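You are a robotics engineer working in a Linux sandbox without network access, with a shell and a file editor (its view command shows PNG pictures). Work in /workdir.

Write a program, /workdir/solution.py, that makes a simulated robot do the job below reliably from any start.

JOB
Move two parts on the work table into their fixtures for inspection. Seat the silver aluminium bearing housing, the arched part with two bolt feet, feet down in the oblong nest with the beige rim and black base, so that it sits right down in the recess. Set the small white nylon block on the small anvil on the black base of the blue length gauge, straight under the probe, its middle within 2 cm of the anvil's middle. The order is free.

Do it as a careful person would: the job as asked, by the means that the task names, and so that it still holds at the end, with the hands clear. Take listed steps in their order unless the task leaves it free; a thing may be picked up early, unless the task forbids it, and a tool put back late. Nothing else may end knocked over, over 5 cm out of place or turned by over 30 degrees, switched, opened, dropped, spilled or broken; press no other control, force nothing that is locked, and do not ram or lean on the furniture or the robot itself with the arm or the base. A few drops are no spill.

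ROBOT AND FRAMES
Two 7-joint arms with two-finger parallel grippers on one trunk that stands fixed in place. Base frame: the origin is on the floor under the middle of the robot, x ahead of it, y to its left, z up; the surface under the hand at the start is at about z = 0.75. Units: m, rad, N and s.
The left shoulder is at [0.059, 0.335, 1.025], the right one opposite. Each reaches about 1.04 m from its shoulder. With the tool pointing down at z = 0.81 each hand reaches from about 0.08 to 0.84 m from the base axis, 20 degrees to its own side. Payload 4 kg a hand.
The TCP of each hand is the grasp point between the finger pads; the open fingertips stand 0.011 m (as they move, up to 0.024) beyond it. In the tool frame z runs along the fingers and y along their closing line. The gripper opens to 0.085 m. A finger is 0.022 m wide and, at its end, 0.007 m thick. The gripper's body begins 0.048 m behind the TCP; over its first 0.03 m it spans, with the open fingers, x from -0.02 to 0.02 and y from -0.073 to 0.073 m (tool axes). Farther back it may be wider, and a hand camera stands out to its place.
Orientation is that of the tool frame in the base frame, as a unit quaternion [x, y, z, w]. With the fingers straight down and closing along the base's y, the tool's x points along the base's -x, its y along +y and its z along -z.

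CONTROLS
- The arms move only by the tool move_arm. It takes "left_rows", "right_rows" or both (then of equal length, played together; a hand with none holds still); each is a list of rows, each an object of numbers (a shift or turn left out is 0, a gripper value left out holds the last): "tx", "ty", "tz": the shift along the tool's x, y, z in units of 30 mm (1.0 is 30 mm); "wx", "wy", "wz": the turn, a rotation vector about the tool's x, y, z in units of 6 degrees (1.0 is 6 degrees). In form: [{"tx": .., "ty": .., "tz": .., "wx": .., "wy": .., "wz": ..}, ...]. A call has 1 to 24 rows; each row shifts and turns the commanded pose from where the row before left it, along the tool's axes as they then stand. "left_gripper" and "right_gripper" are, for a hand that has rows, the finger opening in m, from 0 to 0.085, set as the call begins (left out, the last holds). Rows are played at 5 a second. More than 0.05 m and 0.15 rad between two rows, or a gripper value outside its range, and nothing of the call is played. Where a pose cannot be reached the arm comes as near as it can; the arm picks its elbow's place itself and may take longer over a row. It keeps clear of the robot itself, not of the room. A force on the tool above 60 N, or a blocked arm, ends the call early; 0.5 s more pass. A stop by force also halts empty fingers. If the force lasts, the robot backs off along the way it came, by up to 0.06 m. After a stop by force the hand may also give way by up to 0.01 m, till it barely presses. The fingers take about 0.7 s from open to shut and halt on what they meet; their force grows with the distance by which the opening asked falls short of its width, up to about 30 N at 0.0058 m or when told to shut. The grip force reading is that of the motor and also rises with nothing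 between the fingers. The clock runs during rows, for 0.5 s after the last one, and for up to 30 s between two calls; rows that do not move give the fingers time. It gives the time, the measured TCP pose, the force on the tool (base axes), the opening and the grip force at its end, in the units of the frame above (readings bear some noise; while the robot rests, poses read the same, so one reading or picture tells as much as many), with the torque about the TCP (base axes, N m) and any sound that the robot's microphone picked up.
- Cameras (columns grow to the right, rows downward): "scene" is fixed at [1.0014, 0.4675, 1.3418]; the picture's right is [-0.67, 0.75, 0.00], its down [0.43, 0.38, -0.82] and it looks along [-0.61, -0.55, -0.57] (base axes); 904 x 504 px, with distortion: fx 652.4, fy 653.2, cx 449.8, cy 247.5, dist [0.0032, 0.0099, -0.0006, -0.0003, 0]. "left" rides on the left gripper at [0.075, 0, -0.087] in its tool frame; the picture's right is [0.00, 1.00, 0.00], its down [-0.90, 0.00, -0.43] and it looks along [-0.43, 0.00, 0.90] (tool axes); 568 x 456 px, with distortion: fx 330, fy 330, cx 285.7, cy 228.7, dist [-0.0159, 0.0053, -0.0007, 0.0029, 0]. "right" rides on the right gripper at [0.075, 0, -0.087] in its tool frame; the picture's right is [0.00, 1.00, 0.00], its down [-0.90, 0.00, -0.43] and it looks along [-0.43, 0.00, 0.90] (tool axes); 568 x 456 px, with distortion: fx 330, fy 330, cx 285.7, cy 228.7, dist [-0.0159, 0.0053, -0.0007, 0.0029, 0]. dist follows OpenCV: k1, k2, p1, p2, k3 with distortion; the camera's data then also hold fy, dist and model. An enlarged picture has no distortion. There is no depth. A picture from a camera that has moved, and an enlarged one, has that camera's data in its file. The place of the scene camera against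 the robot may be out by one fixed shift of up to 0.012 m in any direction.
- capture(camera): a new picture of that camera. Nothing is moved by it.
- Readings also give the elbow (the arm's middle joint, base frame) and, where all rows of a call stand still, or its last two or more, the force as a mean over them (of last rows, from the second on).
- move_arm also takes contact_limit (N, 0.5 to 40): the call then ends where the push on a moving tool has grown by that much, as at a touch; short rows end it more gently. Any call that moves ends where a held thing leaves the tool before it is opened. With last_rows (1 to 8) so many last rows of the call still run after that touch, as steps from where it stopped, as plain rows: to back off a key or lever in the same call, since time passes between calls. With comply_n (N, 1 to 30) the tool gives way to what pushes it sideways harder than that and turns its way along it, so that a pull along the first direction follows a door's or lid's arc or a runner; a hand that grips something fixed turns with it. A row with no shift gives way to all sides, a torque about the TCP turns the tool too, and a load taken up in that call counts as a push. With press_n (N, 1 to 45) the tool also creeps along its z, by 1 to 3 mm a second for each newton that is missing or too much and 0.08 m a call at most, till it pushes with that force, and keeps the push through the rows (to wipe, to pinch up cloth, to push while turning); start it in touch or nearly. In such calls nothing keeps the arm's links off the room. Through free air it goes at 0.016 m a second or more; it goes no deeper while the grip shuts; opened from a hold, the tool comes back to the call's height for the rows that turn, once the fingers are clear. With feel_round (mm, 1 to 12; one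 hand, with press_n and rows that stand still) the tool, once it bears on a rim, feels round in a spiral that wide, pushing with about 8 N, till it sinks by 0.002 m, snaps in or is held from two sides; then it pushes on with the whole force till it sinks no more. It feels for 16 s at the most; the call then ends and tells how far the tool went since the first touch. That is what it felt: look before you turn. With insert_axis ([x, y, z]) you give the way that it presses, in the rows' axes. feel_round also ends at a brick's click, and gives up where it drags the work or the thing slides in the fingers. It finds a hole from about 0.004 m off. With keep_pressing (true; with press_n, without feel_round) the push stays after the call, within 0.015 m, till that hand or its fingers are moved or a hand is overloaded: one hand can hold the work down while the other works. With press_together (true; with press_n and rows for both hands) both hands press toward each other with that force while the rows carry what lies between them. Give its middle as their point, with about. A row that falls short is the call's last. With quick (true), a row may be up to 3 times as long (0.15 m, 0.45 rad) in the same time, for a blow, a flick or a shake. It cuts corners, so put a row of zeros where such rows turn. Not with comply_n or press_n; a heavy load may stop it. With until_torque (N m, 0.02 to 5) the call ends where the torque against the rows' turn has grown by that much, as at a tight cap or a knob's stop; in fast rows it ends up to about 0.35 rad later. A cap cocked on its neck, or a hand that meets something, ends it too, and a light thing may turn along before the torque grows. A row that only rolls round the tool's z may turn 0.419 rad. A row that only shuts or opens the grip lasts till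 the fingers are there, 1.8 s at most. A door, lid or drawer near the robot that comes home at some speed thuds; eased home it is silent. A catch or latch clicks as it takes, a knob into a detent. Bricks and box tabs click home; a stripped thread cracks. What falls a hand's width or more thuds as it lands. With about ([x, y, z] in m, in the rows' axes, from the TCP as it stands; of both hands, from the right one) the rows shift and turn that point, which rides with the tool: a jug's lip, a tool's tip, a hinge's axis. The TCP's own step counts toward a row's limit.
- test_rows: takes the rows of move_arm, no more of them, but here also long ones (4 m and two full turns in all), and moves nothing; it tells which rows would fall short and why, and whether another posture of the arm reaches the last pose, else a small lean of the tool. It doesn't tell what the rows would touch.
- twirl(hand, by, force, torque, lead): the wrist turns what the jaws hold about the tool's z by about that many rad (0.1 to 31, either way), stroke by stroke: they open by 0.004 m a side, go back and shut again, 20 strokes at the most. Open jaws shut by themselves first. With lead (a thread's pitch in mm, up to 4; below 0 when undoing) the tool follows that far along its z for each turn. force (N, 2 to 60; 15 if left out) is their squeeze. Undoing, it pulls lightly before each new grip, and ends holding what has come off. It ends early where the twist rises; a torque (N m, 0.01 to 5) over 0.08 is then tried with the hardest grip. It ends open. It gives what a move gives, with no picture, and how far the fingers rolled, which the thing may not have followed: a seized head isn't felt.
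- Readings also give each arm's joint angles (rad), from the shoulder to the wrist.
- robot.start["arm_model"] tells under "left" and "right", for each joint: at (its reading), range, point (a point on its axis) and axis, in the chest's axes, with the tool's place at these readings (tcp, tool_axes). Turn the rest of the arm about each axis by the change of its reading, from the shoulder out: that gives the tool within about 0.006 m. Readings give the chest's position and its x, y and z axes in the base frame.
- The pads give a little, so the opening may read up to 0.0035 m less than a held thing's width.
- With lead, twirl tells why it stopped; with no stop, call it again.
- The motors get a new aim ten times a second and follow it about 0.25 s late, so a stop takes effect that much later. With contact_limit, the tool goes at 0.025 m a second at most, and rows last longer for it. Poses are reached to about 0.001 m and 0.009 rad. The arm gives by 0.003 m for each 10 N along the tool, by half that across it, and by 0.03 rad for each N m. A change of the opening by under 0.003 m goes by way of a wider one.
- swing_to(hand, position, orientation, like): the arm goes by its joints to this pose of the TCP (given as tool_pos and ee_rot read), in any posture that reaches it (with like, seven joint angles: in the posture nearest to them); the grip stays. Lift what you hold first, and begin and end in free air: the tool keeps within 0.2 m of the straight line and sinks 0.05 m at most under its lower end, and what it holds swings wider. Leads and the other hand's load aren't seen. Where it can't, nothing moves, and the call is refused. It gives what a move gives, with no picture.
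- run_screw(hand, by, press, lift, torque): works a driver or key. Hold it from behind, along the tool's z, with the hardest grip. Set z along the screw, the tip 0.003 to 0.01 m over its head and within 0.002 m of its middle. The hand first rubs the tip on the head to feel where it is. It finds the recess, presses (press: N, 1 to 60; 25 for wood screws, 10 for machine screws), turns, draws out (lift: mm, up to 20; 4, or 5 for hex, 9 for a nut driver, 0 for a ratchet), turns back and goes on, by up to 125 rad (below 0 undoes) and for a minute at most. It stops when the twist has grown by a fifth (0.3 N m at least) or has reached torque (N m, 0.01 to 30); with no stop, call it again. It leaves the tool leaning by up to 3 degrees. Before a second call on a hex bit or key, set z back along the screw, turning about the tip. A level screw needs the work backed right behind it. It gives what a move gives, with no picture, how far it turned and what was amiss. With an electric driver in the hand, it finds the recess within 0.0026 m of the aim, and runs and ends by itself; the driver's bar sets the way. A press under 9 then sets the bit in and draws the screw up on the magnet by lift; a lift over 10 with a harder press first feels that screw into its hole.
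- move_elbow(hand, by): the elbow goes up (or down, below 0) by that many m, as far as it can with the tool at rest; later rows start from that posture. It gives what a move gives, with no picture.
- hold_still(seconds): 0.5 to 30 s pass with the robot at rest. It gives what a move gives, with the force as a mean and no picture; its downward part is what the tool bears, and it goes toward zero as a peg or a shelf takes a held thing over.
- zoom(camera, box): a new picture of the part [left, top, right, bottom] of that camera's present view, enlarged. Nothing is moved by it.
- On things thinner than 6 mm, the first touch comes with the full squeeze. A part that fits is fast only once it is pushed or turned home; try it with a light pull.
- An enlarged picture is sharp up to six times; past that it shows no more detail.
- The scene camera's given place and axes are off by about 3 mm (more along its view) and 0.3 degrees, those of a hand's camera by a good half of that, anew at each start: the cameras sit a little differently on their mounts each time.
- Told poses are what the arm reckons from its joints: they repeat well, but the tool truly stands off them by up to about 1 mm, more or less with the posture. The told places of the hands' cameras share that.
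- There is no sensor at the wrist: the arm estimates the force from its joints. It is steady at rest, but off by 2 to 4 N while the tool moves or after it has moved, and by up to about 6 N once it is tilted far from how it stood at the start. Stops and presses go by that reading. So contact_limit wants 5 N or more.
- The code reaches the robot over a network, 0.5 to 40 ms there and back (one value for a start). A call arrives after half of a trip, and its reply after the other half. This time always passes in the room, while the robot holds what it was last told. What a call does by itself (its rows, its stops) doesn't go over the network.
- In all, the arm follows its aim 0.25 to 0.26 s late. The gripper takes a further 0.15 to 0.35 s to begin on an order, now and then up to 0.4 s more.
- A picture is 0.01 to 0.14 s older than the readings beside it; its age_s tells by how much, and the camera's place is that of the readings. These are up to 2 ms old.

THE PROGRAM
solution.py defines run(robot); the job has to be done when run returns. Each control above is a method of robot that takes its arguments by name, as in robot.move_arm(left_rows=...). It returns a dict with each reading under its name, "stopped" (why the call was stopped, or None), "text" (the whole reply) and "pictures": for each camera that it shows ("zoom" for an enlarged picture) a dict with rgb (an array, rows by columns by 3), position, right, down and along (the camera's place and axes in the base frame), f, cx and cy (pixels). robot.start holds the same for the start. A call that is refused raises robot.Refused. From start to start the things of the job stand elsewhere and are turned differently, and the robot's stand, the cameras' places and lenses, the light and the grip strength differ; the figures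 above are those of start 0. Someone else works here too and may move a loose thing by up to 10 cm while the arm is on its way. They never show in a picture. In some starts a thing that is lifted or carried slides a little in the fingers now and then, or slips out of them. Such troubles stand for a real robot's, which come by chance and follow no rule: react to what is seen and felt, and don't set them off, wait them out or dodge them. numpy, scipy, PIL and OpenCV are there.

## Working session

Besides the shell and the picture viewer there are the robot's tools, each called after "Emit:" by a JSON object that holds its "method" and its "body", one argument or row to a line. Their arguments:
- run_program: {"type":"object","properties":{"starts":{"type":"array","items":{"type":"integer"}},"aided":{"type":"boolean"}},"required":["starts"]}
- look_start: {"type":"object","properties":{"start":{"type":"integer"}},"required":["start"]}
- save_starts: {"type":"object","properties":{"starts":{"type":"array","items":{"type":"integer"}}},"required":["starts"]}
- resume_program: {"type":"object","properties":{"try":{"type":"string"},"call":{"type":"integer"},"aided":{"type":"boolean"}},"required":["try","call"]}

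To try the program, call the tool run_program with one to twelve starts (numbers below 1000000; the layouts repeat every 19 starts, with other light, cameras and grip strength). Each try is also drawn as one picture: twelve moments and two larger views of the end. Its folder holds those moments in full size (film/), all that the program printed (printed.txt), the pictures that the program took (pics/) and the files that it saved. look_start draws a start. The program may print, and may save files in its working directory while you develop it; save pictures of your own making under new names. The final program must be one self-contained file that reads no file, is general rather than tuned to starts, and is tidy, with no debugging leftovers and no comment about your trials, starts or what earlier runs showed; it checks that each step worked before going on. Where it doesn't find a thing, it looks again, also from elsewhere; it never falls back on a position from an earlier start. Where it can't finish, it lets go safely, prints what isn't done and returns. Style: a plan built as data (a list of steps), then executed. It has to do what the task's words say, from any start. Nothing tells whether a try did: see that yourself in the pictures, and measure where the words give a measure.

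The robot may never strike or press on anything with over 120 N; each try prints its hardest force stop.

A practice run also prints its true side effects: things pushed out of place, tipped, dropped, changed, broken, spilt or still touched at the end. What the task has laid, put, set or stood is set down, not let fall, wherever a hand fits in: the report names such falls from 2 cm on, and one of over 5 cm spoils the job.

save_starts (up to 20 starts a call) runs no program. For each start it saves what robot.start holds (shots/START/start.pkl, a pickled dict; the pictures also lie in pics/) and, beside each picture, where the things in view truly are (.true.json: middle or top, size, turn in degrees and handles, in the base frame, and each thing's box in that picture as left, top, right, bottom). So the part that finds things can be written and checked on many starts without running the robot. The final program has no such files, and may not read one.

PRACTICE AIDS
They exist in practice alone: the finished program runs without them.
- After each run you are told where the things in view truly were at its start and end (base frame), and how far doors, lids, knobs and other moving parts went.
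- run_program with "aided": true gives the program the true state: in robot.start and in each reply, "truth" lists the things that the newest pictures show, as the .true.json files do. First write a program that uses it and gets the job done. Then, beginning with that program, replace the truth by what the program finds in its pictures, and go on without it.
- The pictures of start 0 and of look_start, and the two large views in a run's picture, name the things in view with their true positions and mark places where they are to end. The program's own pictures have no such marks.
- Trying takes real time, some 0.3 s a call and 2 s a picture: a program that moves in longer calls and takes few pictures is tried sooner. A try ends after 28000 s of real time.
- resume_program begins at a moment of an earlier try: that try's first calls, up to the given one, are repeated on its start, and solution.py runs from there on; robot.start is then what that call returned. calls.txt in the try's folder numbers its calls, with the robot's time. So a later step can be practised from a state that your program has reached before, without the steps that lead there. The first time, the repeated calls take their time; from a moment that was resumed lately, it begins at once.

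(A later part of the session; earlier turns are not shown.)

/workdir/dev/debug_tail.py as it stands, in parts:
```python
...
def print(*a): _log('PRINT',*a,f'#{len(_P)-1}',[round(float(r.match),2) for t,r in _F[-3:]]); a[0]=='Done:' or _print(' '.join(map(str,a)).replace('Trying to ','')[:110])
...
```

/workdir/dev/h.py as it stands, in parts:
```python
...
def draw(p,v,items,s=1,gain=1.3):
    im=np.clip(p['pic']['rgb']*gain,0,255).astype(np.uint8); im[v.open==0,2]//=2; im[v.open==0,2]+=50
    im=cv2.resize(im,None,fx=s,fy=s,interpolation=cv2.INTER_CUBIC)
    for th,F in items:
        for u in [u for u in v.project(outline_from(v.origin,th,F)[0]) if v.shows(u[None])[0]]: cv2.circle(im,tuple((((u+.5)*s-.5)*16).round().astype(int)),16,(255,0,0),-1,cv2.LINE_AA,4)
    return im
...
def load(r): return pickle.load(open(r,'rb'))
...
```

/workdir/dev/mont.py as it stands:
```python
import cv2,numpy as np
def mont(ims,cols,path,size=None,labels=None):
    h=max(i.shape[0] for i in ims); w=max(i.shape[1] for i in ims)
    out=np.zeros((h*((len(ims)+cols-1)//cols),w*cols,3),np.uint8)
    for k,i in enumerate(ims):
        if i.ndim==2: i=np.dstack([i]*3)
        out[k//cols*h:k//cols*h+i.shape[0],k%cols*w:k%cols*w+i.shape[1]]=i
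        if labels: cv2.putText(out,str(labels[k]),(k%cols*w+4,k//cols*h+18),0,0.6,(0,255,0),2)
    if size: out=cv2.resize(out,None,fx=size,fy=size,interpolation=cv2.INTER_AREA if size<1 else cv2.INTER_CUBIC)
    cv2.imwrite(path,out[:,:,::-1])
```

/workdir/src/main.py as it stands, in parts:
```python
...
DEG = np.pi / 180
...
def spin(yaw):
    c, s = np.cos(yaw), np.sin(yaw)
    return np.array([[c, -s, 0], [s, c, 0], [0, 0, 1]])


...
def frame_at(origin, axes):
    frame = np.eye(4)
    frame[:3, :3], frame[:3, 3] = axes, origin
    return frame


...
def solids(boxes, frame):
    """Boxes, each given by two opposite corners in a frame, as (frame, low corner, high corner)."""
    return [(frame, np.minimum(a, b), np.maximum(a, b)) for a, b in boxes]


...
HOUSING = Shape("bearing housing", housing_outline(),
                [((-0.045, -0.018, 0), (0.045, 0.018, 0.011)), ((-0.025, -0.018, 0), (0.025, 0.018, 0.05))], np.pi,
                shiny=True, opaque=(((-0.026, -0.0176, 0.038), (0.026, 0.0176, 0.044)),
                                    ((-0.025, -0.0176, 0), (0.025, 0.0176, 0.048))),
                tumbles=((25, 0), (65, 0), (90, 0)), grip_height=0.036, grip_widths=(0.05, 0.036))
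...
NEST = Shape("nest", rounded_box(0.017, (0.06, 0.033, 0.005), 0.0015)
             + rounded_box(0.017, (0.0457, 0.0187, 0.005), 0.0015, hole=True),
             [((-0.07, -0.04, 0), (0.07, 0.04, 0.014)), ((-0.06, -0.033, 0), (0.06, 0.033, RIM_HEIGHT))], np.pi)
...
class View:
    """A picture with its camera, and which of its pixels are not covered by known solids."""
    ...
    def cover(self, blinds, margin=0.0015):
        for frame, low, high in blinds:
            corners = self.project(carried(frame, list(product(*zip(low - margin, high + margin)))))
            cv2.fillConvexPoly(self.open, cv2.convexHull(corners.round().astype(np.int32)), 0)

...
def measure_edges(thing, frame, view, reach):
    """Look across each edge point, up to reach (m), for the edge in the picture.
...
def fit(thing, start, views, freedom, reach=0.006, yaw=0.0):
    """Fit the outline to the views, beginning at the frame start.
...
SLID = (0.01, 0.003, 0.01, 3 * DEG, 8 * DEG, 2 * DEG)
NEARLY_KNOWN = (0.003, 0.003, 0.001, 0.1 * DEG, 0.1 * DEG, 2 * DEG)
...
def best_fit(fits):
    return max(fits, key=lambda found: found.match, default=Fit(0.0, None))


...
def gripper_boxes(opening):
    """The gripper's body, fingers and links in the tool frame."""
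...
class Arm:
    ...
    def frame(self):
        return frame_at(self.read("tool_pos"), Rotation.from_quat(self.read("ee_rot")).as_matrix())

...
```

```bash
cd /workdir; sed -n 800,1200p solution.py; ls runs/014_start1907 runs/014_start1907/pics | head -150
```

```text
            lowest = carried(tool_frame(pose), hand_skin(width))[:, 2].min()
            pose[2] += rise + max(0, floor + 0.003 - lowest)
            cost += abs(aside) + (skew / 10) ** 2 + 5 * abs(closing[2])
            cost += 150 * abs(along) + 8 * rise / part.grip_height + 100 * (0.022 - play)
            cost += 4 * sum(np.abs(pose - failed).max() < 0.02 for failed in job.failed_grasps)
            opening = min(round(width + play + 0.0003 * abs(skew) + 0.02 * abs(closing[2]), 3), WIDE)
            yield Grasp(cost, arm, pose, width, opening)


def block_with_top_outward(job):
    """The block looks the same either way up. On its side, its top faces away from what it toppled off."""
    frame = job.frames[BLOCK]
    if lean_of(frame) < 60 * DEG:
        return frame
    return max(frame, BLOCK.turned(frame, frame[:3, :3] * (1, -1, -1)),
               key=lambda frame: clearance(carried(frame, 0.03 * UP), job.obstacles(BLOCK)) + 0.02 * frame[2, 2])


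def choose_grasp(job):
    if job.part is BLOCK:
        job.frames[BLOCK] = block_with_top_outward(job)
    options = sorted(grasp_options(job), key=lambda grasp: grasp.cost)
    for margin, grasp in product((0.006, 0.0, -0.003), options):
        way = [shifted(grasp.pose, rise * UP) for rise in (0, HOVER / 2, HOVER)]
        if all(grasp.arm.spans(pose) and job.room([pose], grasp.opening, job.part) > margin for pose in way):
            job.grasp = grasp
            return
    raise Setback(f"there is no room to grasp the {job.part.name}")


def track(job, reach):
    """Check that the part still lies where it did; gives how far off it now looks."""
    before = job.frames[job.part]
    match, frame = fit(job.part, before, [job.look()], NEARLY_KNOWN, reach)
    if match < FAINT_MATCH or abs(wrap(yaw_of(frame @ np.linalg.inv(before)))) > 8 * DEG:
        raise Setback(f"the {job.part.name} is no longer where it was")
    shift = (frame - before)[:3, 3] * (1, 1, 0)
    job.frames[job.part] = frame_at(before[:3, 3] + shift, before[:3, :3])
    return shift


def approach(job):
    grasp = job.grasp
    job.use(grasp.arm)
    job.failed_grasps.append(grasp.pose)
    job.travel(shifted(grasp.pose, HOVER * UP), grasp.opening)
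    pose = shifted(grasp.pose, track(job, 0.006))
    if job.arm.move([shifted(pose, HOVER * 0.8 * UP), pose], touch=10) and job.arm.pose[2] > pose[2] + 0.003:
        raise Setback("the fingers met something on the way down")
    track(job, 0.003)


def check_grip(job):
    if abs(job.arm.opening - job.grasp.width) > 0.004:
        raise Setback(f"the fingers don't hold the {job.part.name} by its sides")


def grip(job):
    """Shut the fingers, which square the part up and draw it to their middle."""
    job.arm.set_opening(0.0)
    check_grip(job)
    job.failed_grasps.pop()
    hold = np.linalg.inv(job.arm.frame) @ job.frames[job.part]
    closing = hold[:3, np.abs(hold[1, :3]).argmax()]
    axes = Rotation.align_vectors([LEFT * np.sign(closing[1])], [closing])[0].as_matrix() @ hold[:3, :3]
    job.hold = job.part.turned(hold, axes, -job.part.middle(hold) * LEFT)
    measure_hold(job)
    job.first_hold = job.hold


def measure_hold(job, view=None):
    """See how the part sits in the fingers; gives how far its middle has slid."""
    check_grip(job)
    part, held, azimuth, closing = job.part, job.held, job.arm.pose[3], job.arm.frame[:3, 1]
    # Rounded sides fade into the pads' shadow, so they are left out.
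    edges, sideways = part.outline, closing @ held[:3, :3]
    shaded = (edges["radius"] > 0) & (np.abs([edges["out"] @ sideways, edges["face"] @ sideways]).max(0) > 0.95)
    part = replace(part, outline=edges[~shaded])
    views = [view or job.look(mask_fingers=False)]
    found = fit(part, held, views, STILL_HELD, 0.004, azimuth)
    if found.match < GOOD_MATCH:
        fits = []
        for ahead, down, pitch in product((0, -0.008, 0.008), (0, 0.01, 0.02), (0, -14, 14)):
            axes = Rotation.from_rotvec(pitch * DEG * closing).as_matrix() @ held[:3, :3]
            start = part.turned(held, axes, ahead * heading(azimuth) - down * UP)
            fits.append(fit(part, start, views, SLID, 0.005, azimuth))
        if best_fit(fits).match > found.match + 0.08:
            found = best_fit(fits)
    if found.match < FAINT_MATCH:
        raise Setback(f"the {part.name} can't be made out between the fingers")
    job.hold = np.linalg.inv(job.arm.frame) @ found.frame
    job.frames[job.part] = found.frame
    return np.linalg.norm(part.middle(found.frame) - part.middle(held))


def lift(job):
    rise = max(CARRY_HEIGHT - job.part.bottom(job.held), 0.01)
    job.arm.move([shifted(job.arm.pose, rise * UP)], step=0.015)
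    measure_hold(job)


# ---------------------------------------------------------------- steps: carrying and setting down

def carry(job, endings):
    """Carry the part on to one of the endings (lists of poses): low, and over bare table as far as there is any."""
    start, routes = job.arm.pose, []
    others = job.obstacles(job.part)
    outline = carried(job.hold, job.part.skin[job.part.skin[:, 2] == 0])
    for rank, ending in enumerate(endings):
        halfway = (start + ending[0]) / 2
        detours = [[shifted(halfway, (*aside, 0))] for aside in product((0, -0.06, 0.06, -0.12, 0.12), repeat=2)]
        for detour in detours + [[shifted(start, 0.025 * UP), shifted(ending[0], 0.025 * UP)]]:
            path = [start, *detour, *ending]
            if all(map(job.arm.spans, path[1:])):
                poses = between(path, 0.015, 0.2)
                shadow = np.array([carried(tool_frame(pose), outline) for pose in poses]) * (1, 1, 0) + TABLE * UP
                nearness = np.clip(1 - clearance(shadow, others).min(1) / 0.02, 0, 1)
                length = np.linalg.norm(np.diff([start, *poses], axis=0)[:, :3], axis=1)
                routes.append((10 * len(detour) + 0.1 * rank + length @ (1 + 10 * nearness), path, poses))
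    for _, path, poses in sorted(routes, key=lambda route: route[0]):
        load = np.array([carried(tool_frame(pose) @ job.hold, job.part.skin) for pose in poses])
        if job.room(poses, job.arm.opening, job.part) > 0.004 and clearance(load, others).min() > 0.002:
            job.arm.move(path[1:], step=0.025)
            return measure_hold(job)
    raise Setback(f"there is no clear way for the {job.part.name}")


def lower(job, pose):
    """Go down until the held part touches what it is to stand on, as it should at the pose."""
    floor = job.part.bottom(tool_frame(pose) @ job.hold)
    for _ in range(3):
        job.arm.move([shifted(pose, -0.007 * UP)], step=0.003, touch=6)
        if job.part.bottom(job.held) > floor + 0.009:
            measure_hold(job)
        if job.part.bottom(job.held) <= floor + 0.009:
            return
    raise Setback(f"the {job.part.name} met something on the way down")


def release(job):
    """Open the fingers a little and raise them clear of the part."""
    if job.hold is not None:
        job.frames[job.part], job.hold = job.held, None
    job.arm.set_opening(job.grasp.opening)
    job.arm.move([shifted(job.arm.pose, HOVER * UP)], step=0.02)


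def put_aside(job):
    """Stand the held part on a free patch of the table, from where it is easy to grasp anew."""
    others, gauge = job.obstacles(job.part), job.frames[GAUGE]
    tilt, options = np.clip(job.level_tilt(), -32 * DEG, 62 * DEG), []
    for x, y in product(np.arange(-0.2, 0.21, 0.025), np.arange(0.12, 0.5, 0.025)):
        spot = carried(gauge, (x, y, 0))
        bearing = job.main_arm.bearing(spot)
        regrasp = np.r_[spot + (job.part.grip_height + 0.012) * UP, bearing, DELIVERY_TILTS[job.part][0] * DEG]
        if clearance(spot, others) < 0.065 or not job.main_arm.spans(regrasp):
            continue
        cost = np.linalg.norm(spot - job.held[:3, 3]) + (job.room([regrasp], WIDE, job.part) < 0.012)
        for turn in (0, -45, 45, -90, 90):
            pose = job.pose_for(spot, job.arm.bearing(spot) + turn * DEG, tilt)
            if job.arm.spans(shifted(pose, HOVER * UP)) and job.room([pose], WIDE, job.part) > 0.008:
                options.append((cost + abs(turn) / 300, shifted(pose, (CARRY_HEIGHT - TABLE) * UP)))
                break
    carry(job, [[pose] for _, pose in sorted(options, key=lambda option: option[0])[:4]])
    lower(job, job.pose_for(np.r_[job.held[:2, 3], TABLE], *job.arm.pose[3:]))
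    release(job)


def way_to_anvil(job):
    """The poses beside the gauge, over the anvil and on it, with the hand clear of all that is taller."""
    gauge = job.frames[GAUGE]
    anvil = carried(gauge, ANVIL_HEIGHT * UP)
    taller = [(frame, low, high) for frame, low, high in job.obstacles(BLOCK) if high[2] > ANVIL_HEIGHT]
    # A block that has slid may hang askew, with one edge lower than it looks.
    slide = np.linalg.norm(BLOCK.middle(job.hold) - BLOCK.middle(job.first_hold))
    headrooms = (0.01 + min(2 * slide, 0.006), 0.022)
    for short, headroom, turn, tilt in product((0, 0.005), headrooms, (5, 20, -10), DELIVERY_TILTS[BLOCK]):
        azimuth = job.arm.bearing(anvil) + turn * DEG
        pose = job.pose_for(anvil - short * heading(azimuth), azimuth, tilt * DEG)
        way = [shifted(pose, gauge[:3, :3] @ (0.01, 0.115, headroom)), shifted(pose, headroom * UP), pose]
        poses = [way[0], *between([*way, shifted(pose, HOVER * UP)], 0.01, 1)]
        hand = np.array([carried(tool_frame(pose), hand_skin(job.grasp.opening)) for pose in poses])
        if (job.arm is job.main_arm and lean_of(tool_frame(pose) @ job.hold) < 25 * DEG
                and all(map(job.arm.spans, poses)) and clearance(hand, taller).min() > 0.008):
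            return way
    raise Setback("the block has to be grasped anew to pass under the probe")


def carry_to_gauge(job):
    carry(job, [way_to_anvil(job)[:1]])


def set_on_anvil(job):
    beside, above, _ = way_to_anvil(job)
    if job.arm.move([beside, above], touch=10):
        job.arm.move([shifted(beside, 0.005 * UP)], step=0.015)
        raise Setback("the hand met something on its way under the probe")
    measure_hold(job)
    lower(job, way_to_anvil(job)[-1])


def pose_at_nest(job, nest):
    """The pose at which the held housing sits in the nest."""
    seat, pose = carried(nest, SEAT_HEIGHT * UP), job.arm.pose
    bearing = job.arm.bearing(seat)
    azimuth = bearing + wrap(pose[3] + yaw_of(nest) - yaw_of(job.held) - bearing, np.pi)
    seated = job.pose_for(seat, azimuth, job.level_tilt())
    if (job.arm is not job.main_arm or job.grasp.width != HOUSING.grip_widths[1] or abs(seated[4] - 32 * DEG) > 14 * DEG
            or not job.arm.spans(shifted(seated, HOVER * UP))):
        raise Setback("the housing has to be grasped anew to go into the nest")
    return seated


def carry_to_nest(job):
    """Come in lengthwise if there is room: the housing then is never half over the rim's side."""
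    above = shifted(pose_at_nest(job, job.frames[NEST]), (CARRY_HEIGHT - TABLE - SEAT_HEIGHT) * UP)
    carry(job, [[shifted(above, -run_up * heading(above[3])), above] for run_up in (0.115, 0.08, 0.04)] + [[above]])


def miss_at_nest(job):
    """How far the hand is from the pose that seats the housing, by one picture of both the housing and the nest."""
    view = job.look(box=[100, 125, 472, 425], mask_fingers=False)
    measure_hold(job, view)
    view.cover(solids(HOUSING.boxes, job.held) + solids(gripper_boxes(job.arm.opening), job.arm.frame))
    match, nest = fit(NEST, job.frames[NEST], [view], NEARLY_KNOWN, reach=0.005)
    if match < FAIR_MATCH:
        raise Setback("the nest can't be made out under the housing")
    job.frames[NEST] = stood(nest)
    return job.arm.pose - pose_at_nest(job, nest)


def line_up_with_nest(job, miss):
    """Bring the housing just over the recess. The arm overshoots small moves, so its corrections are damped."""
    arm = job.arm
    for _ in range(3):
        hover = shifted(arm.pose - miss, (RIM_HEIGHT - SEAT_HEIGHT + 0.003) * UP)
        arm.move([np.r_[arm.pose[:2], max(arm.pose[2], hover[2]), arm.pose[3:]], hover], step=0.004, touch=10)
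        for gain in (0.6, 0.4):
            arm.move([arm.pose + gain * (hover - arm.pose)], touch=10)
        miss = miss_at_nest(job)
        if np.hypot(*miss[:2]) < 0.0012 and abs(miss[3]) < 1 * DEG and abs(miss[4]) < 2 * DEG:
            break
    return miss


def seat_in_nest(job):
    """Let the housing down into the recess; where it catches on the rim, feel it in."""
    miss = miss_at_nest(job)
    for _ in range(4):
        height = line_up_with_nest(job, miss)[2]
        job.arm.move([shifted(job.arm.pose, -(height + 0.003) * UP)], step=0.001, touch=8)
        miss = miss_at_nest(job)
        if miss[2] > 0.002:
            job.arm.feel_down()
            miss = miss_at_nest(job)
        if miss[2] < 0.003:
            return
    raise Setback("the housing did not go down into the recess")


def still_holds(job):
    if job.hold is not None:
        job.arm.set_opening(0.0)
    return job.hold is not None and job.arm.opening > 0.01


def put_straight_down(job):
    job.arm.move([shifted(job.arm.pose, (TABLE - job.part.bottom(job.held)) * UP)], step=0.003, touch=6)
    release(job)


def recover(job):
    """After a setback: set down whatever is held, and get the fingers clear."""
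    for put_down in (put_aside, put_straight_down):
        try:
            if still_holds(job):
                return put_down(job)
        except (Setback, job.robot.Refused) as why:
            print(f"  while setting it down: {why}")
    if job.hold is not None or job.grasp and job.arm.pose[2] < CARRY_HEIGHT + HOVER:
        release(job)


def withdraw(job):
    job.travel(job.arm.ready_pose)


def hand_is_clear(job):
    return job.hold is None and job.arm.pose[2] > READY_POSE[2] - 0.02


def fixtures_are_known(job):
    return NEST in job.frames and GAUGE in job.frames


# ---------------------------------------------------------------- the plan

Task = namedtuple("Task", "goal part steps is_done attempts")
PICK_UP = [choose_grasp, approach, grip, lift]
PLACE_BLOCK = Task("set the nylon block on the anvil", BLOCK,
                   PICK_UP + [carry_to_gauge, set_on_anvil, release], block_is_on_anvil, 15)
SEAT_HOUSING = Task("seat the bearing housing in the nest", HOUSING,
                    PICK_UP + [carry_to_nest, seat_in_nest, release], housing_is_seated, 15)
PLAN = [
    Task("take the spare arm out of the way", None, [park_spare_arm], spare_arm_is_parked, 2),
    Task("find the nest and the gauge", None, [survey], fixtures_are_known, 3),
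    PLACE_BLOCK,
    SEAT_HOUSING,
    # Both are looked at once more, and put right if need be.
    PLACE_BLOCK,
    SEAT_HOUSING,
    Task("take the hand clear", None, [withdraw], hand_is_clear, 2),
]


def execute(job, task):
    """Run the task's steps until its check finds it done, or the attempts are used up."""
    job.part, job.grasp, job.failed_grasps = task.part, None, []
    for attempts_left in range(task.attempts, -1, -1):
        try:
            if task.is_done(job):
                return True
            for step in task.steps if attempts_left else []:
                step(job)
        except (Setback, job.robot.Refused) as why:
            print(f"Trying to {task.goal}: {why}")
            try:
                recover(job)
            except (Setback, job.robot.Refused) as why:
                print(f"  while letting go: {why}")
    return False


def run(robot):
    job, done = Job(robot), {}
    for task in PLAN:
        done[task.goal] = (task.part is None or fixtures_are_known(job)) and execute(job, task)
    for goal, worked in done.items():
        print("Done:" if worked else "NOT done:", goal)
runs/014_start1907:
calls.txt
film
film.png
pics
printed.txt
solution.py

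runs/014_start1907/pics:
000_left.json
000_left.png
000_right.json
000_right.png
000_scene.json
000_scene.png
006_left.json
006_left.png
008_left.json
008_left.png
011_left.json
011_left.png
013_left.json
013_left.png
016_left.json
016_left.png
018_left.json
018_left.png
020_left.json
020_left.png
023_left.json
023_left.png
025_left.json
025_left.png
027_left.json
027_left.png
030_left.json
030_left.png
033_left.json
033_left.png
039_left.json
039_left.png
041_left.json
041_left.png
043_left.json
043_left.png
046_left.json
046_left.png
048_left.json
048_left.png
050_left.json
050_left.png
053_left.json
053_left.png
055_left.json
055_left.png
058_left.json
058_left.png
060_left.json
060_left.png
062_left.json
062_left.png
065_left.json
065_left.png
066_zoom.json
066_zoom.png
069_left.json
069_left.png
075_left.json
075_left.png
078_left.json
078_left.png
080_left.json
080_left.png
082_left.json
082_left.png
085_left.json
085_left.png
087_left.json
087_left.png
089_left.json
089_left.png
090_zoom.json
090_zoom.png
095_zoom.json
095_zoom.png
097_zoom.json
097_zoom.png
100_zoom.json
100_zoom.png
104_left.json
104_left.png
107_left.json
107_left.png
109_left.json
109_left.png
111_left.json
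111_left.png
113_left.json
113_left.png
116_left.json
116_left.png
```

View /workdir/runs/014_start1907/pics/066_zoom.png

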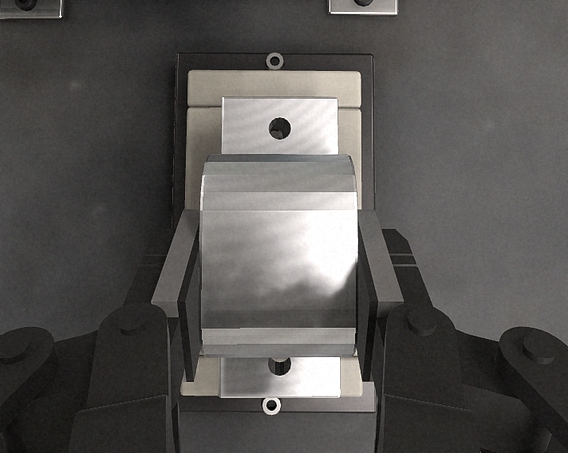

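View /workdir/runs/014_start1907/film.png

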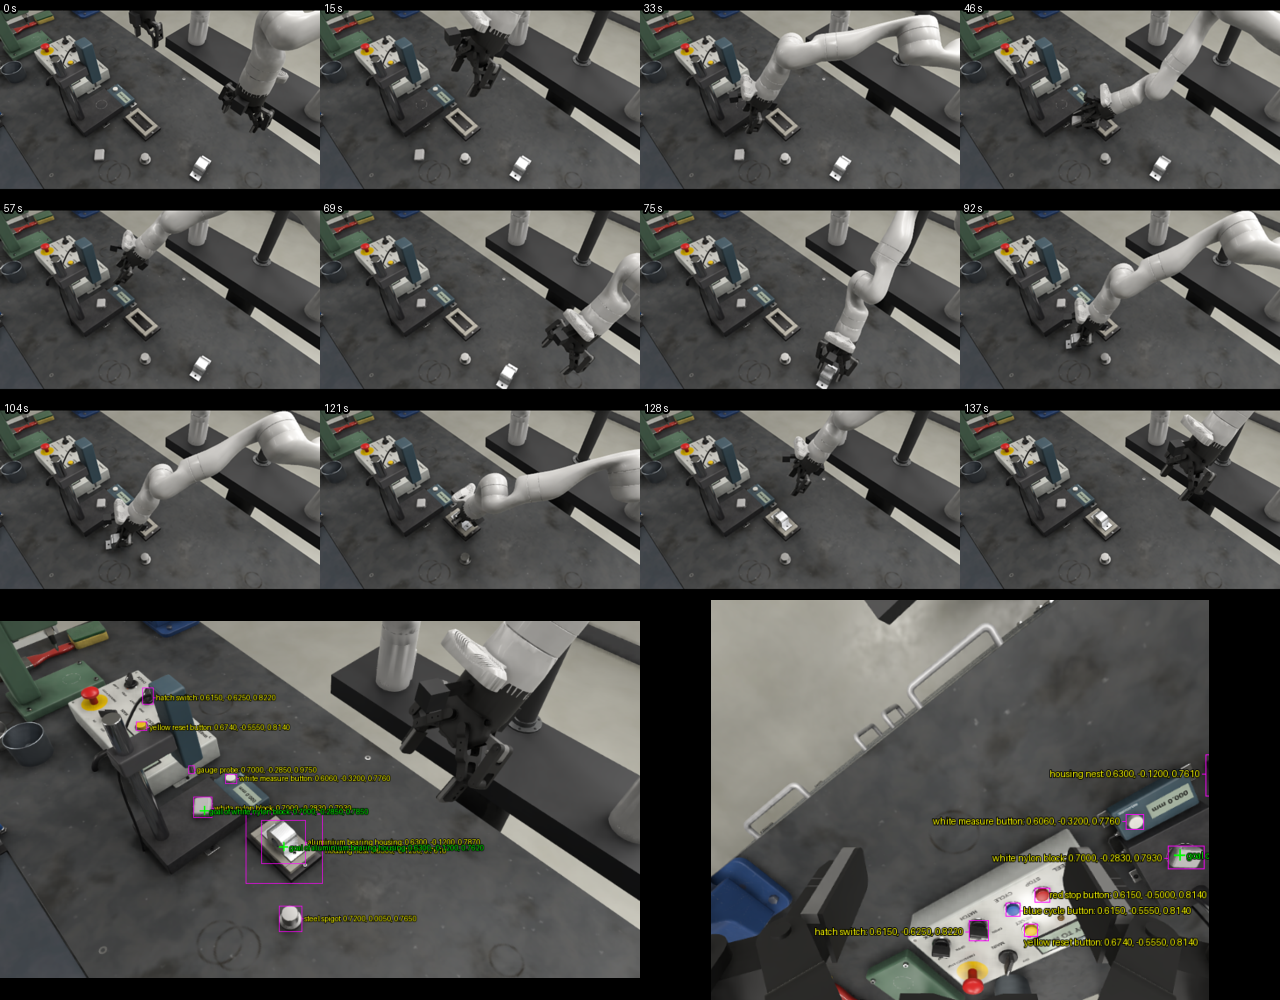

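```bash
cd /workdir; cat dev/h.py; cat dev/build.sh; cat dev/lg.sh dev/lg2.sh; ls dev; cat runs/014_start1907/pics/066_zoom.json; cat runs/014_start1907/pics/065_left.json; cat runs/014_start1907/pics/090_zoom.json
```

```text
import sys,pickle,glob,time,numpy as np,cv2
sys.path[:0]=['/workdir/dev','/workdir/src']
from mont import mont
from main import *
np.set_printoptions(precision=2,suppress=True,linewidth=200)
KEY={'nylon block':('white nylon block',.008),'bearing housing':('aluminium bearing housing',.025),'nest':('housing nest_top',.012),'length gauge':('gauge anvil_top',.035),'anvil':('gauge anvil_top',.035)}
def tframe(p,th):
    k,h=KEY[th.name]; t=p['truth'][k]
    return frame_at(np.array(t.get('centre',t.get('top')))-UP*h,spin((t['yaw']+(90 if 'gauge' in k else 0))*DEG))
def err(p,th,F):
    k,h=KEY[th.name]; T=tframe(p,th)
    return np.r_[(carried(F,UP*h)-carried(T,UP*h))*1000,wrap(yaw_of(F)-yaw_of(T),th.period or 7)/DEG,lean_of(F)/DEG,p['truth'][k].get('tilt',0)]
def view(p):
    v=View(p['pic']); v.cover(solids(gripper_boxes(p['w']),frame_at(p['pos'],p['R']))); return v
def draw(p,v,items,s=1,gain=1.3):
    im=np.clip(p['pic']['rgb']*gain,0,255).astype(np.uint8); im[v.open==0,2]//=2; im[v.open==0,2]+=50
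    im=cv2.resize(im,None,fx=s,fy=s,interpolation=cv2.INTER_CUBIC)
    for th,F in items:
        for u in [u for u in v.project(outline_from(v.origin,th,F)[0]) if v.shows(u[None])[0]]: cv2.circle(im,tuple((((u+.5)*s-.5)*16).round().astype(int)),16,(255,0,0),-1,cv2.LINE_AA,4)
    return im
RUNS=sorted(glob.glob('/workdir/runs/00[34]*/P.pkl'))
def load(r): return pickle.load(open(r,'rb'))
def crop(p,v,items,c,half=30,s=5):
    im=draw(p,v,items,s); u=((v.project(np.array(c))+.5)*s).astype(int)
    im=np.pad(im,((half*s,)*2,(half*s,)*2,(0,0))); u=np.clip(u,0,[568*s,450*s])
    return im[u[1]:u[1]+2*half*s,u[0]:u[0]+2*half*s]
def V_(p,mask=True):
    v=view(p) if mask else View(p['pic']); v.origin+=v.axes[:,2]*p.get('de',0); return v
def az(p): return np.arctan2(p['R'][0,1],-p['R'][1,1])
TH={t.name:t for t in (HOUSING,BLOCK,NEST,GAUGE)}
class Fake:
    Refused=KeyError
    def __init__(s,n): s.start=pickle.load(open(f'/workdir/shots/{n%19}/start.pkl','rb'))
def setpose(a,pose,w):
    F=tool_frame(pose); a.azimuth=pose[3]; a.reply={f'{a.side}_tool_pos':F[:3,3],f'{a.side}_ee_rot':Rotation.from_matrix(F[:3,:3]).as_quat(),f'{a.side}_opening':w}
def mkjob(n,p):
    j=Job(Fake(n)); j.frames={TH[k]:v for k,v in p['frames'].items()}; j.clutter=p['clutter']; j.part=TH.get(p['part'])
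    for a in (j.main_arm,j.spare_arm):
        setpose(a,a.ready_pose,.085)
        a.move=lambda g,step=0,touch=0,opening=None,a=a:setpose(a,g[-1],a.opening if opening is None else opening)
        a.set_opening=lambda w,a=a:setpose(a,a.pose,w or j.grasp.width)
    return j
#!/bin/bash
# build.sh [extra.py]  -> debug build
cd /workdir; python3 - "$1" <<'P'
import sys
t=open('dev/debug_tail.py').read()
if sys.argv[1]: t=t.replace('#DEV',open(sys.argv[1]).read())
open('solution.py','w').write(open('src/main.py').read()+t)
P
python3 -c "import solution"
#!/bin/bash
grep -v '^ *[0-9.]*  \.' /workdir/runs/$1/log.txt | grep -v 'Done:\|CLUT' | sed 's/  */ /g; s/truelean/tl/; s/nylon b/B/; s/ bearing \[/ H [/' | cut -c1-170
#!/bin/bash
/workdir/dev/lg.sh $1 | grep 'FIND\|PRINT\|RESULT' | sed 's/Trying to se[^:]*: //; s/PRINT //; s/FIND //; s/ m0 [0-9.]*//; s/ yaw [-0-9.]*//; s/ top \[\([0-9.]*\),.*/ \1/; s/\(INJECTED.*\) #.*/\1/; s/ERR//; s/the bearing housing/H/' | cut -c1-105
a.png
b.png
build.sh
c.png
core0.py
debug_tail.py
dims.py
geo.py
h.py
lg.sh
lg2.sh
mont.py
o.png
sc0.png
sc1.png
sc2.png
sc3.png
sc4.png
stat.py
t1.py
t10.py
t11.py
t2.py
t3.py
t4.py
t5.py
t6.py
t7.py
t8.py
t9.py
t_cons.py
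t_flip.py
t_plan.py
t_prof.py
t_side.py
tr.py
v1.py
v2.py
x_drop.py
x_drop2.py
x_ins.py
x_small.py
{"position": [0.6264, -0.1303, 0.9524], "right": [-1.0, -0.0059, -0.0051], "down": [-0.0055, 0.9965, -0.0834], "along": [0.0056, -0.0834, -0.9965], "f": 492.7, "cx": 285.3, "cy": 155.9, "age_s": 0.076}{"position": [0.6264, -0.1303, 0.9525], "right": [-1.0, -0.0059, -0.005], "down": [-0.0054, 0.9965, -0.0835], "along": [0.0055, -0.0835, -0.9965], "f": 330.0, "cx": 285.7, "cy": 228.7, "fy": 330.0, "dist": [-0.0159, 0.0053, -0.0007, 0.0029, 0], "model": "radial", "age_s": 0.103}{"position": [0.6264, -0.13, 0.9523], "right": [-1.0, 0.006, -0.0046], "down": [0.0064, 0.9957, -0.0921], "along": [0.0041, -0.0921, -0.9958], "f": 492.7, "cx": 285.3, "cy": 155.9, "age_s": 0.096}
```

```bash
cd /workdir; cat > dev/t_nest.py <<'E'
from h import *
import json
from PIL import Image
def pic(n,run='014_start1907'):
    d=json.load(open(f'/workdir/runs/{run}/pics/{n}.json')); d['rgb']=np.array(Image.open(f'/workdir/runs/{run}/pics/{n}.png').convert('RGB')); return d
ims=[]
for n in ('066_zoom','090_zoom','095_zoom','097_zoom','100_zoom'):
    p=pic(n); v=View(p)
    C=np.column_stack([(0,1,0),(-0.902,0,-0.432),(-0.432,0,0.902)])
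    R=v.axes@C.T; T=frame_at(v.origin-R@(0.075,0,-0.087),R)
    H=best_fit(fit(HOUSING,frame_at((0.63,-0.12+dy,z),spin(90*DEG)),[v],SLID,0.005,-90*DEG) for z in (0.762,0.775,0.794) for dy in (0,))
    v.cover(solids(HOUSING.boxes,H.frame)+solids(gripper_boxes(0.036),T))
    print(n,'H',H.match,H.frame[:3,3]*1000)
    for dx,dy,dz in ((0,0,0),(2,0,0),(-2,0,0),(0,2,0),(0,-2,0),(0,0,2),(0,0,-2),(0,4,0),(0,-4,0),(4,0,0),(-4,0,0)):
        m,F=fit(NEST,frame_at((0.63+dx/1e3,-0.12+dy/1e3,0.75+dz/1e3),spin(90*DEG)),[v],NEARLY_KNOWN,reach=0.005)
        print('  ',(dx,dy,dz),round(m,2),F[:3,3]*1000,len(measure_edges(NEST,F,v,0.0008)[1]))
        if (dx,dy,dz)==(0,0,0): ims.append(draw({'pic':p},v,[(NEST,F)],1))
cv2.imwrite('dev/a.png',np.hstack(ims[:3])[...,::-1])
E
python3 dev/t_nest.py
```

```text
066_zoom H 0.9583333 [ 629.03 -116.14  790.08]
   (0, 0, 0) 0.92 [ 631.99 -118.27  748.17] 46
   (2, 0, 0) 0.92 [ 632.01 -118.28  748.15] 46
   (-2, 0, 0) 0.73 [ 630.78 -116.68  753.72] 67
   (0, 2, 0) 0.9 [ 631.97 -118.25  748.23] 46
   (0, -2, 0) 0.92 [ 632.   -118.28  748.13] 46
   (0, 0, 2) 0.7 [ 631.24 -117.44  751.35] 49
   (0, 0, -2) 0.94 [ 632.07 -118.57  747.06] 46
   (0, 4, 0) 0.73 [ 630.8  -116.68  753.71] 67
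   (0, -4, 0) 0.88 [ 631.84 -124.26  748.65] 47
   (4, 0, 0) 0.92 [ 632.02 -118.28  748.13] 46
   (-4, 0, 0) 0.72 [ 628.84 -116.68  753.76] 67
090_zoom H 0.95652175 [ 628.99 -116.02  791.28]
   (0, 0, 0) 0.92 [ 632.05 -118.16  748.1 ] 46
   (2, 0, 0) 0.92 [ 632.07 -118.16  748.1 ] 46
   (-2, 0, 0) 0.73 [ 630.88 -116.49  753.96] 64
   (0, 2, 0) 0.92 [ 632.05 -118.15  748.13] 46
   (0, -2, 0) 0.92 [ 632.05 -118.17  748.08] 46
   (0, 0, 2) 0.71 [ 631.42 -117.35  751.19] 46
   (0, 0, -2) 0.94 [ 632.18 -118.39  747.23] 45
   (0, 4, 0) 0.73 [ 630.92 -116.48  753.9 ] 64
   (0, -4, 0) 0.86 [ 632.1  -124.23  748.35] 48
   (4, 0, 0) 0.92 [ 632.09 -118.09  748.32] 45
   (-4, 0, 0) 0.72 [ 628.98 -116.49  753.93] 65
095_zoom H 0.95652175 [ 632.63 -119.17  772.51]
   (0, 0, 0) 0.94 [ 632.19 -118.53  747.9 ] 47
   (2, 0, 0) 0.94 [ 632.21 -118.53  747.9 ] 47
   (-2, 0, 0) 0.66 [ 628.78 -117.94  749.92] 48
   (0, 2, 0) 0.94 [ 632.19 -118.52  747.92] 47
   (0, -2, 0) 0.94 [ 632.19 -118.53  747.88] 47
   (0, 0, 2) 0.94 [ 632.14 -118.18  749.19] 47
   (0, 0, -2) 0.94 [ 632.21 -118.71  747.25] 47
   (0, 4, 0) 0.94 [ 632.19 -118.51  747.94] 47
   (0, -4, 0) 0.65 [ 632.16 -124.56  747.9 ] 68
   (4, 0, 0) 0.94 [ 632.22 -118.53  747.91] 47
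   (-4, 0, 0) 0.66 [ 628.75 -117.95  749.88] 48
097_zoom H 0.92753625 [ 632.8  -118.09  768.64]
   (0, 0, 0) 0.94 [ 632.2  -118.39  747.88] 47
   (2, 0, 0) 0.94 [ 632.22 -118.39  747.88] 47
   (-2, 0, 0) 0.66 [ 631.18 -117.43  751.23] 47
   (0, 2, 0) 0.94 [ 632.2  -118.39  747.89] 47
   (0, -2, 0) 0.94 [ 632.2  -118.4   747.86] 47
   (0, 0, 2) 0.94 [ 632.19 -118.07  749.04] 47
   (0, 0, -2) 0.94 [ 632.19 -118.55  747.3 ] 47
   (0, 4, 0) 0.94 [ 632.2  -118.38  747.91] 47
   (0, -4, 0) 0.57 [ 632.16 -124.36  747.85] 82
   (4, 0, 0) 0.94 [ 632.23 -118.39  747.88] 47
   (-4, 0, 0) 0.66 [ 630.95 -117.32  751.65] 47
100_zoom H 0.95652175 [ 632.21 -118.57  759.6 ]
   (0, 0, 0) 0.94 [ 632.35 -118.3   747.8 ] 47
   (2, 0, 0) 0.94 [ 632.36 -118.3   747.79] 47
   (-2, 0, 0) 0.59 [ 630.8  -116.88  752.74] 47
   (0, 2, 0) 0.94 [ 632.35 -118.3   747.82] 47
   (0, -2, 0) 0.94 [ 632.35 -118.31  747.78] 47
   (0, 0, 2) 0.94 [ 632.33 -118.05  748.68] 47
   (0, 0, -2) 0.94 [ 632.33 -118.45  747.3 ] 48
   (0, 4, 0) 0.94 [ 632.35 -118.29  747.83] 47
   (0, -4, 0) 0.68 [ 632.34 -124.23  747.79] 66
   (4, 0, 0) 0.94 [ 632.38 -118.3   747.79] 47
   (-4, 0, 0) 0.94 [ 632.32 -118.31  747.8 ] 47
```

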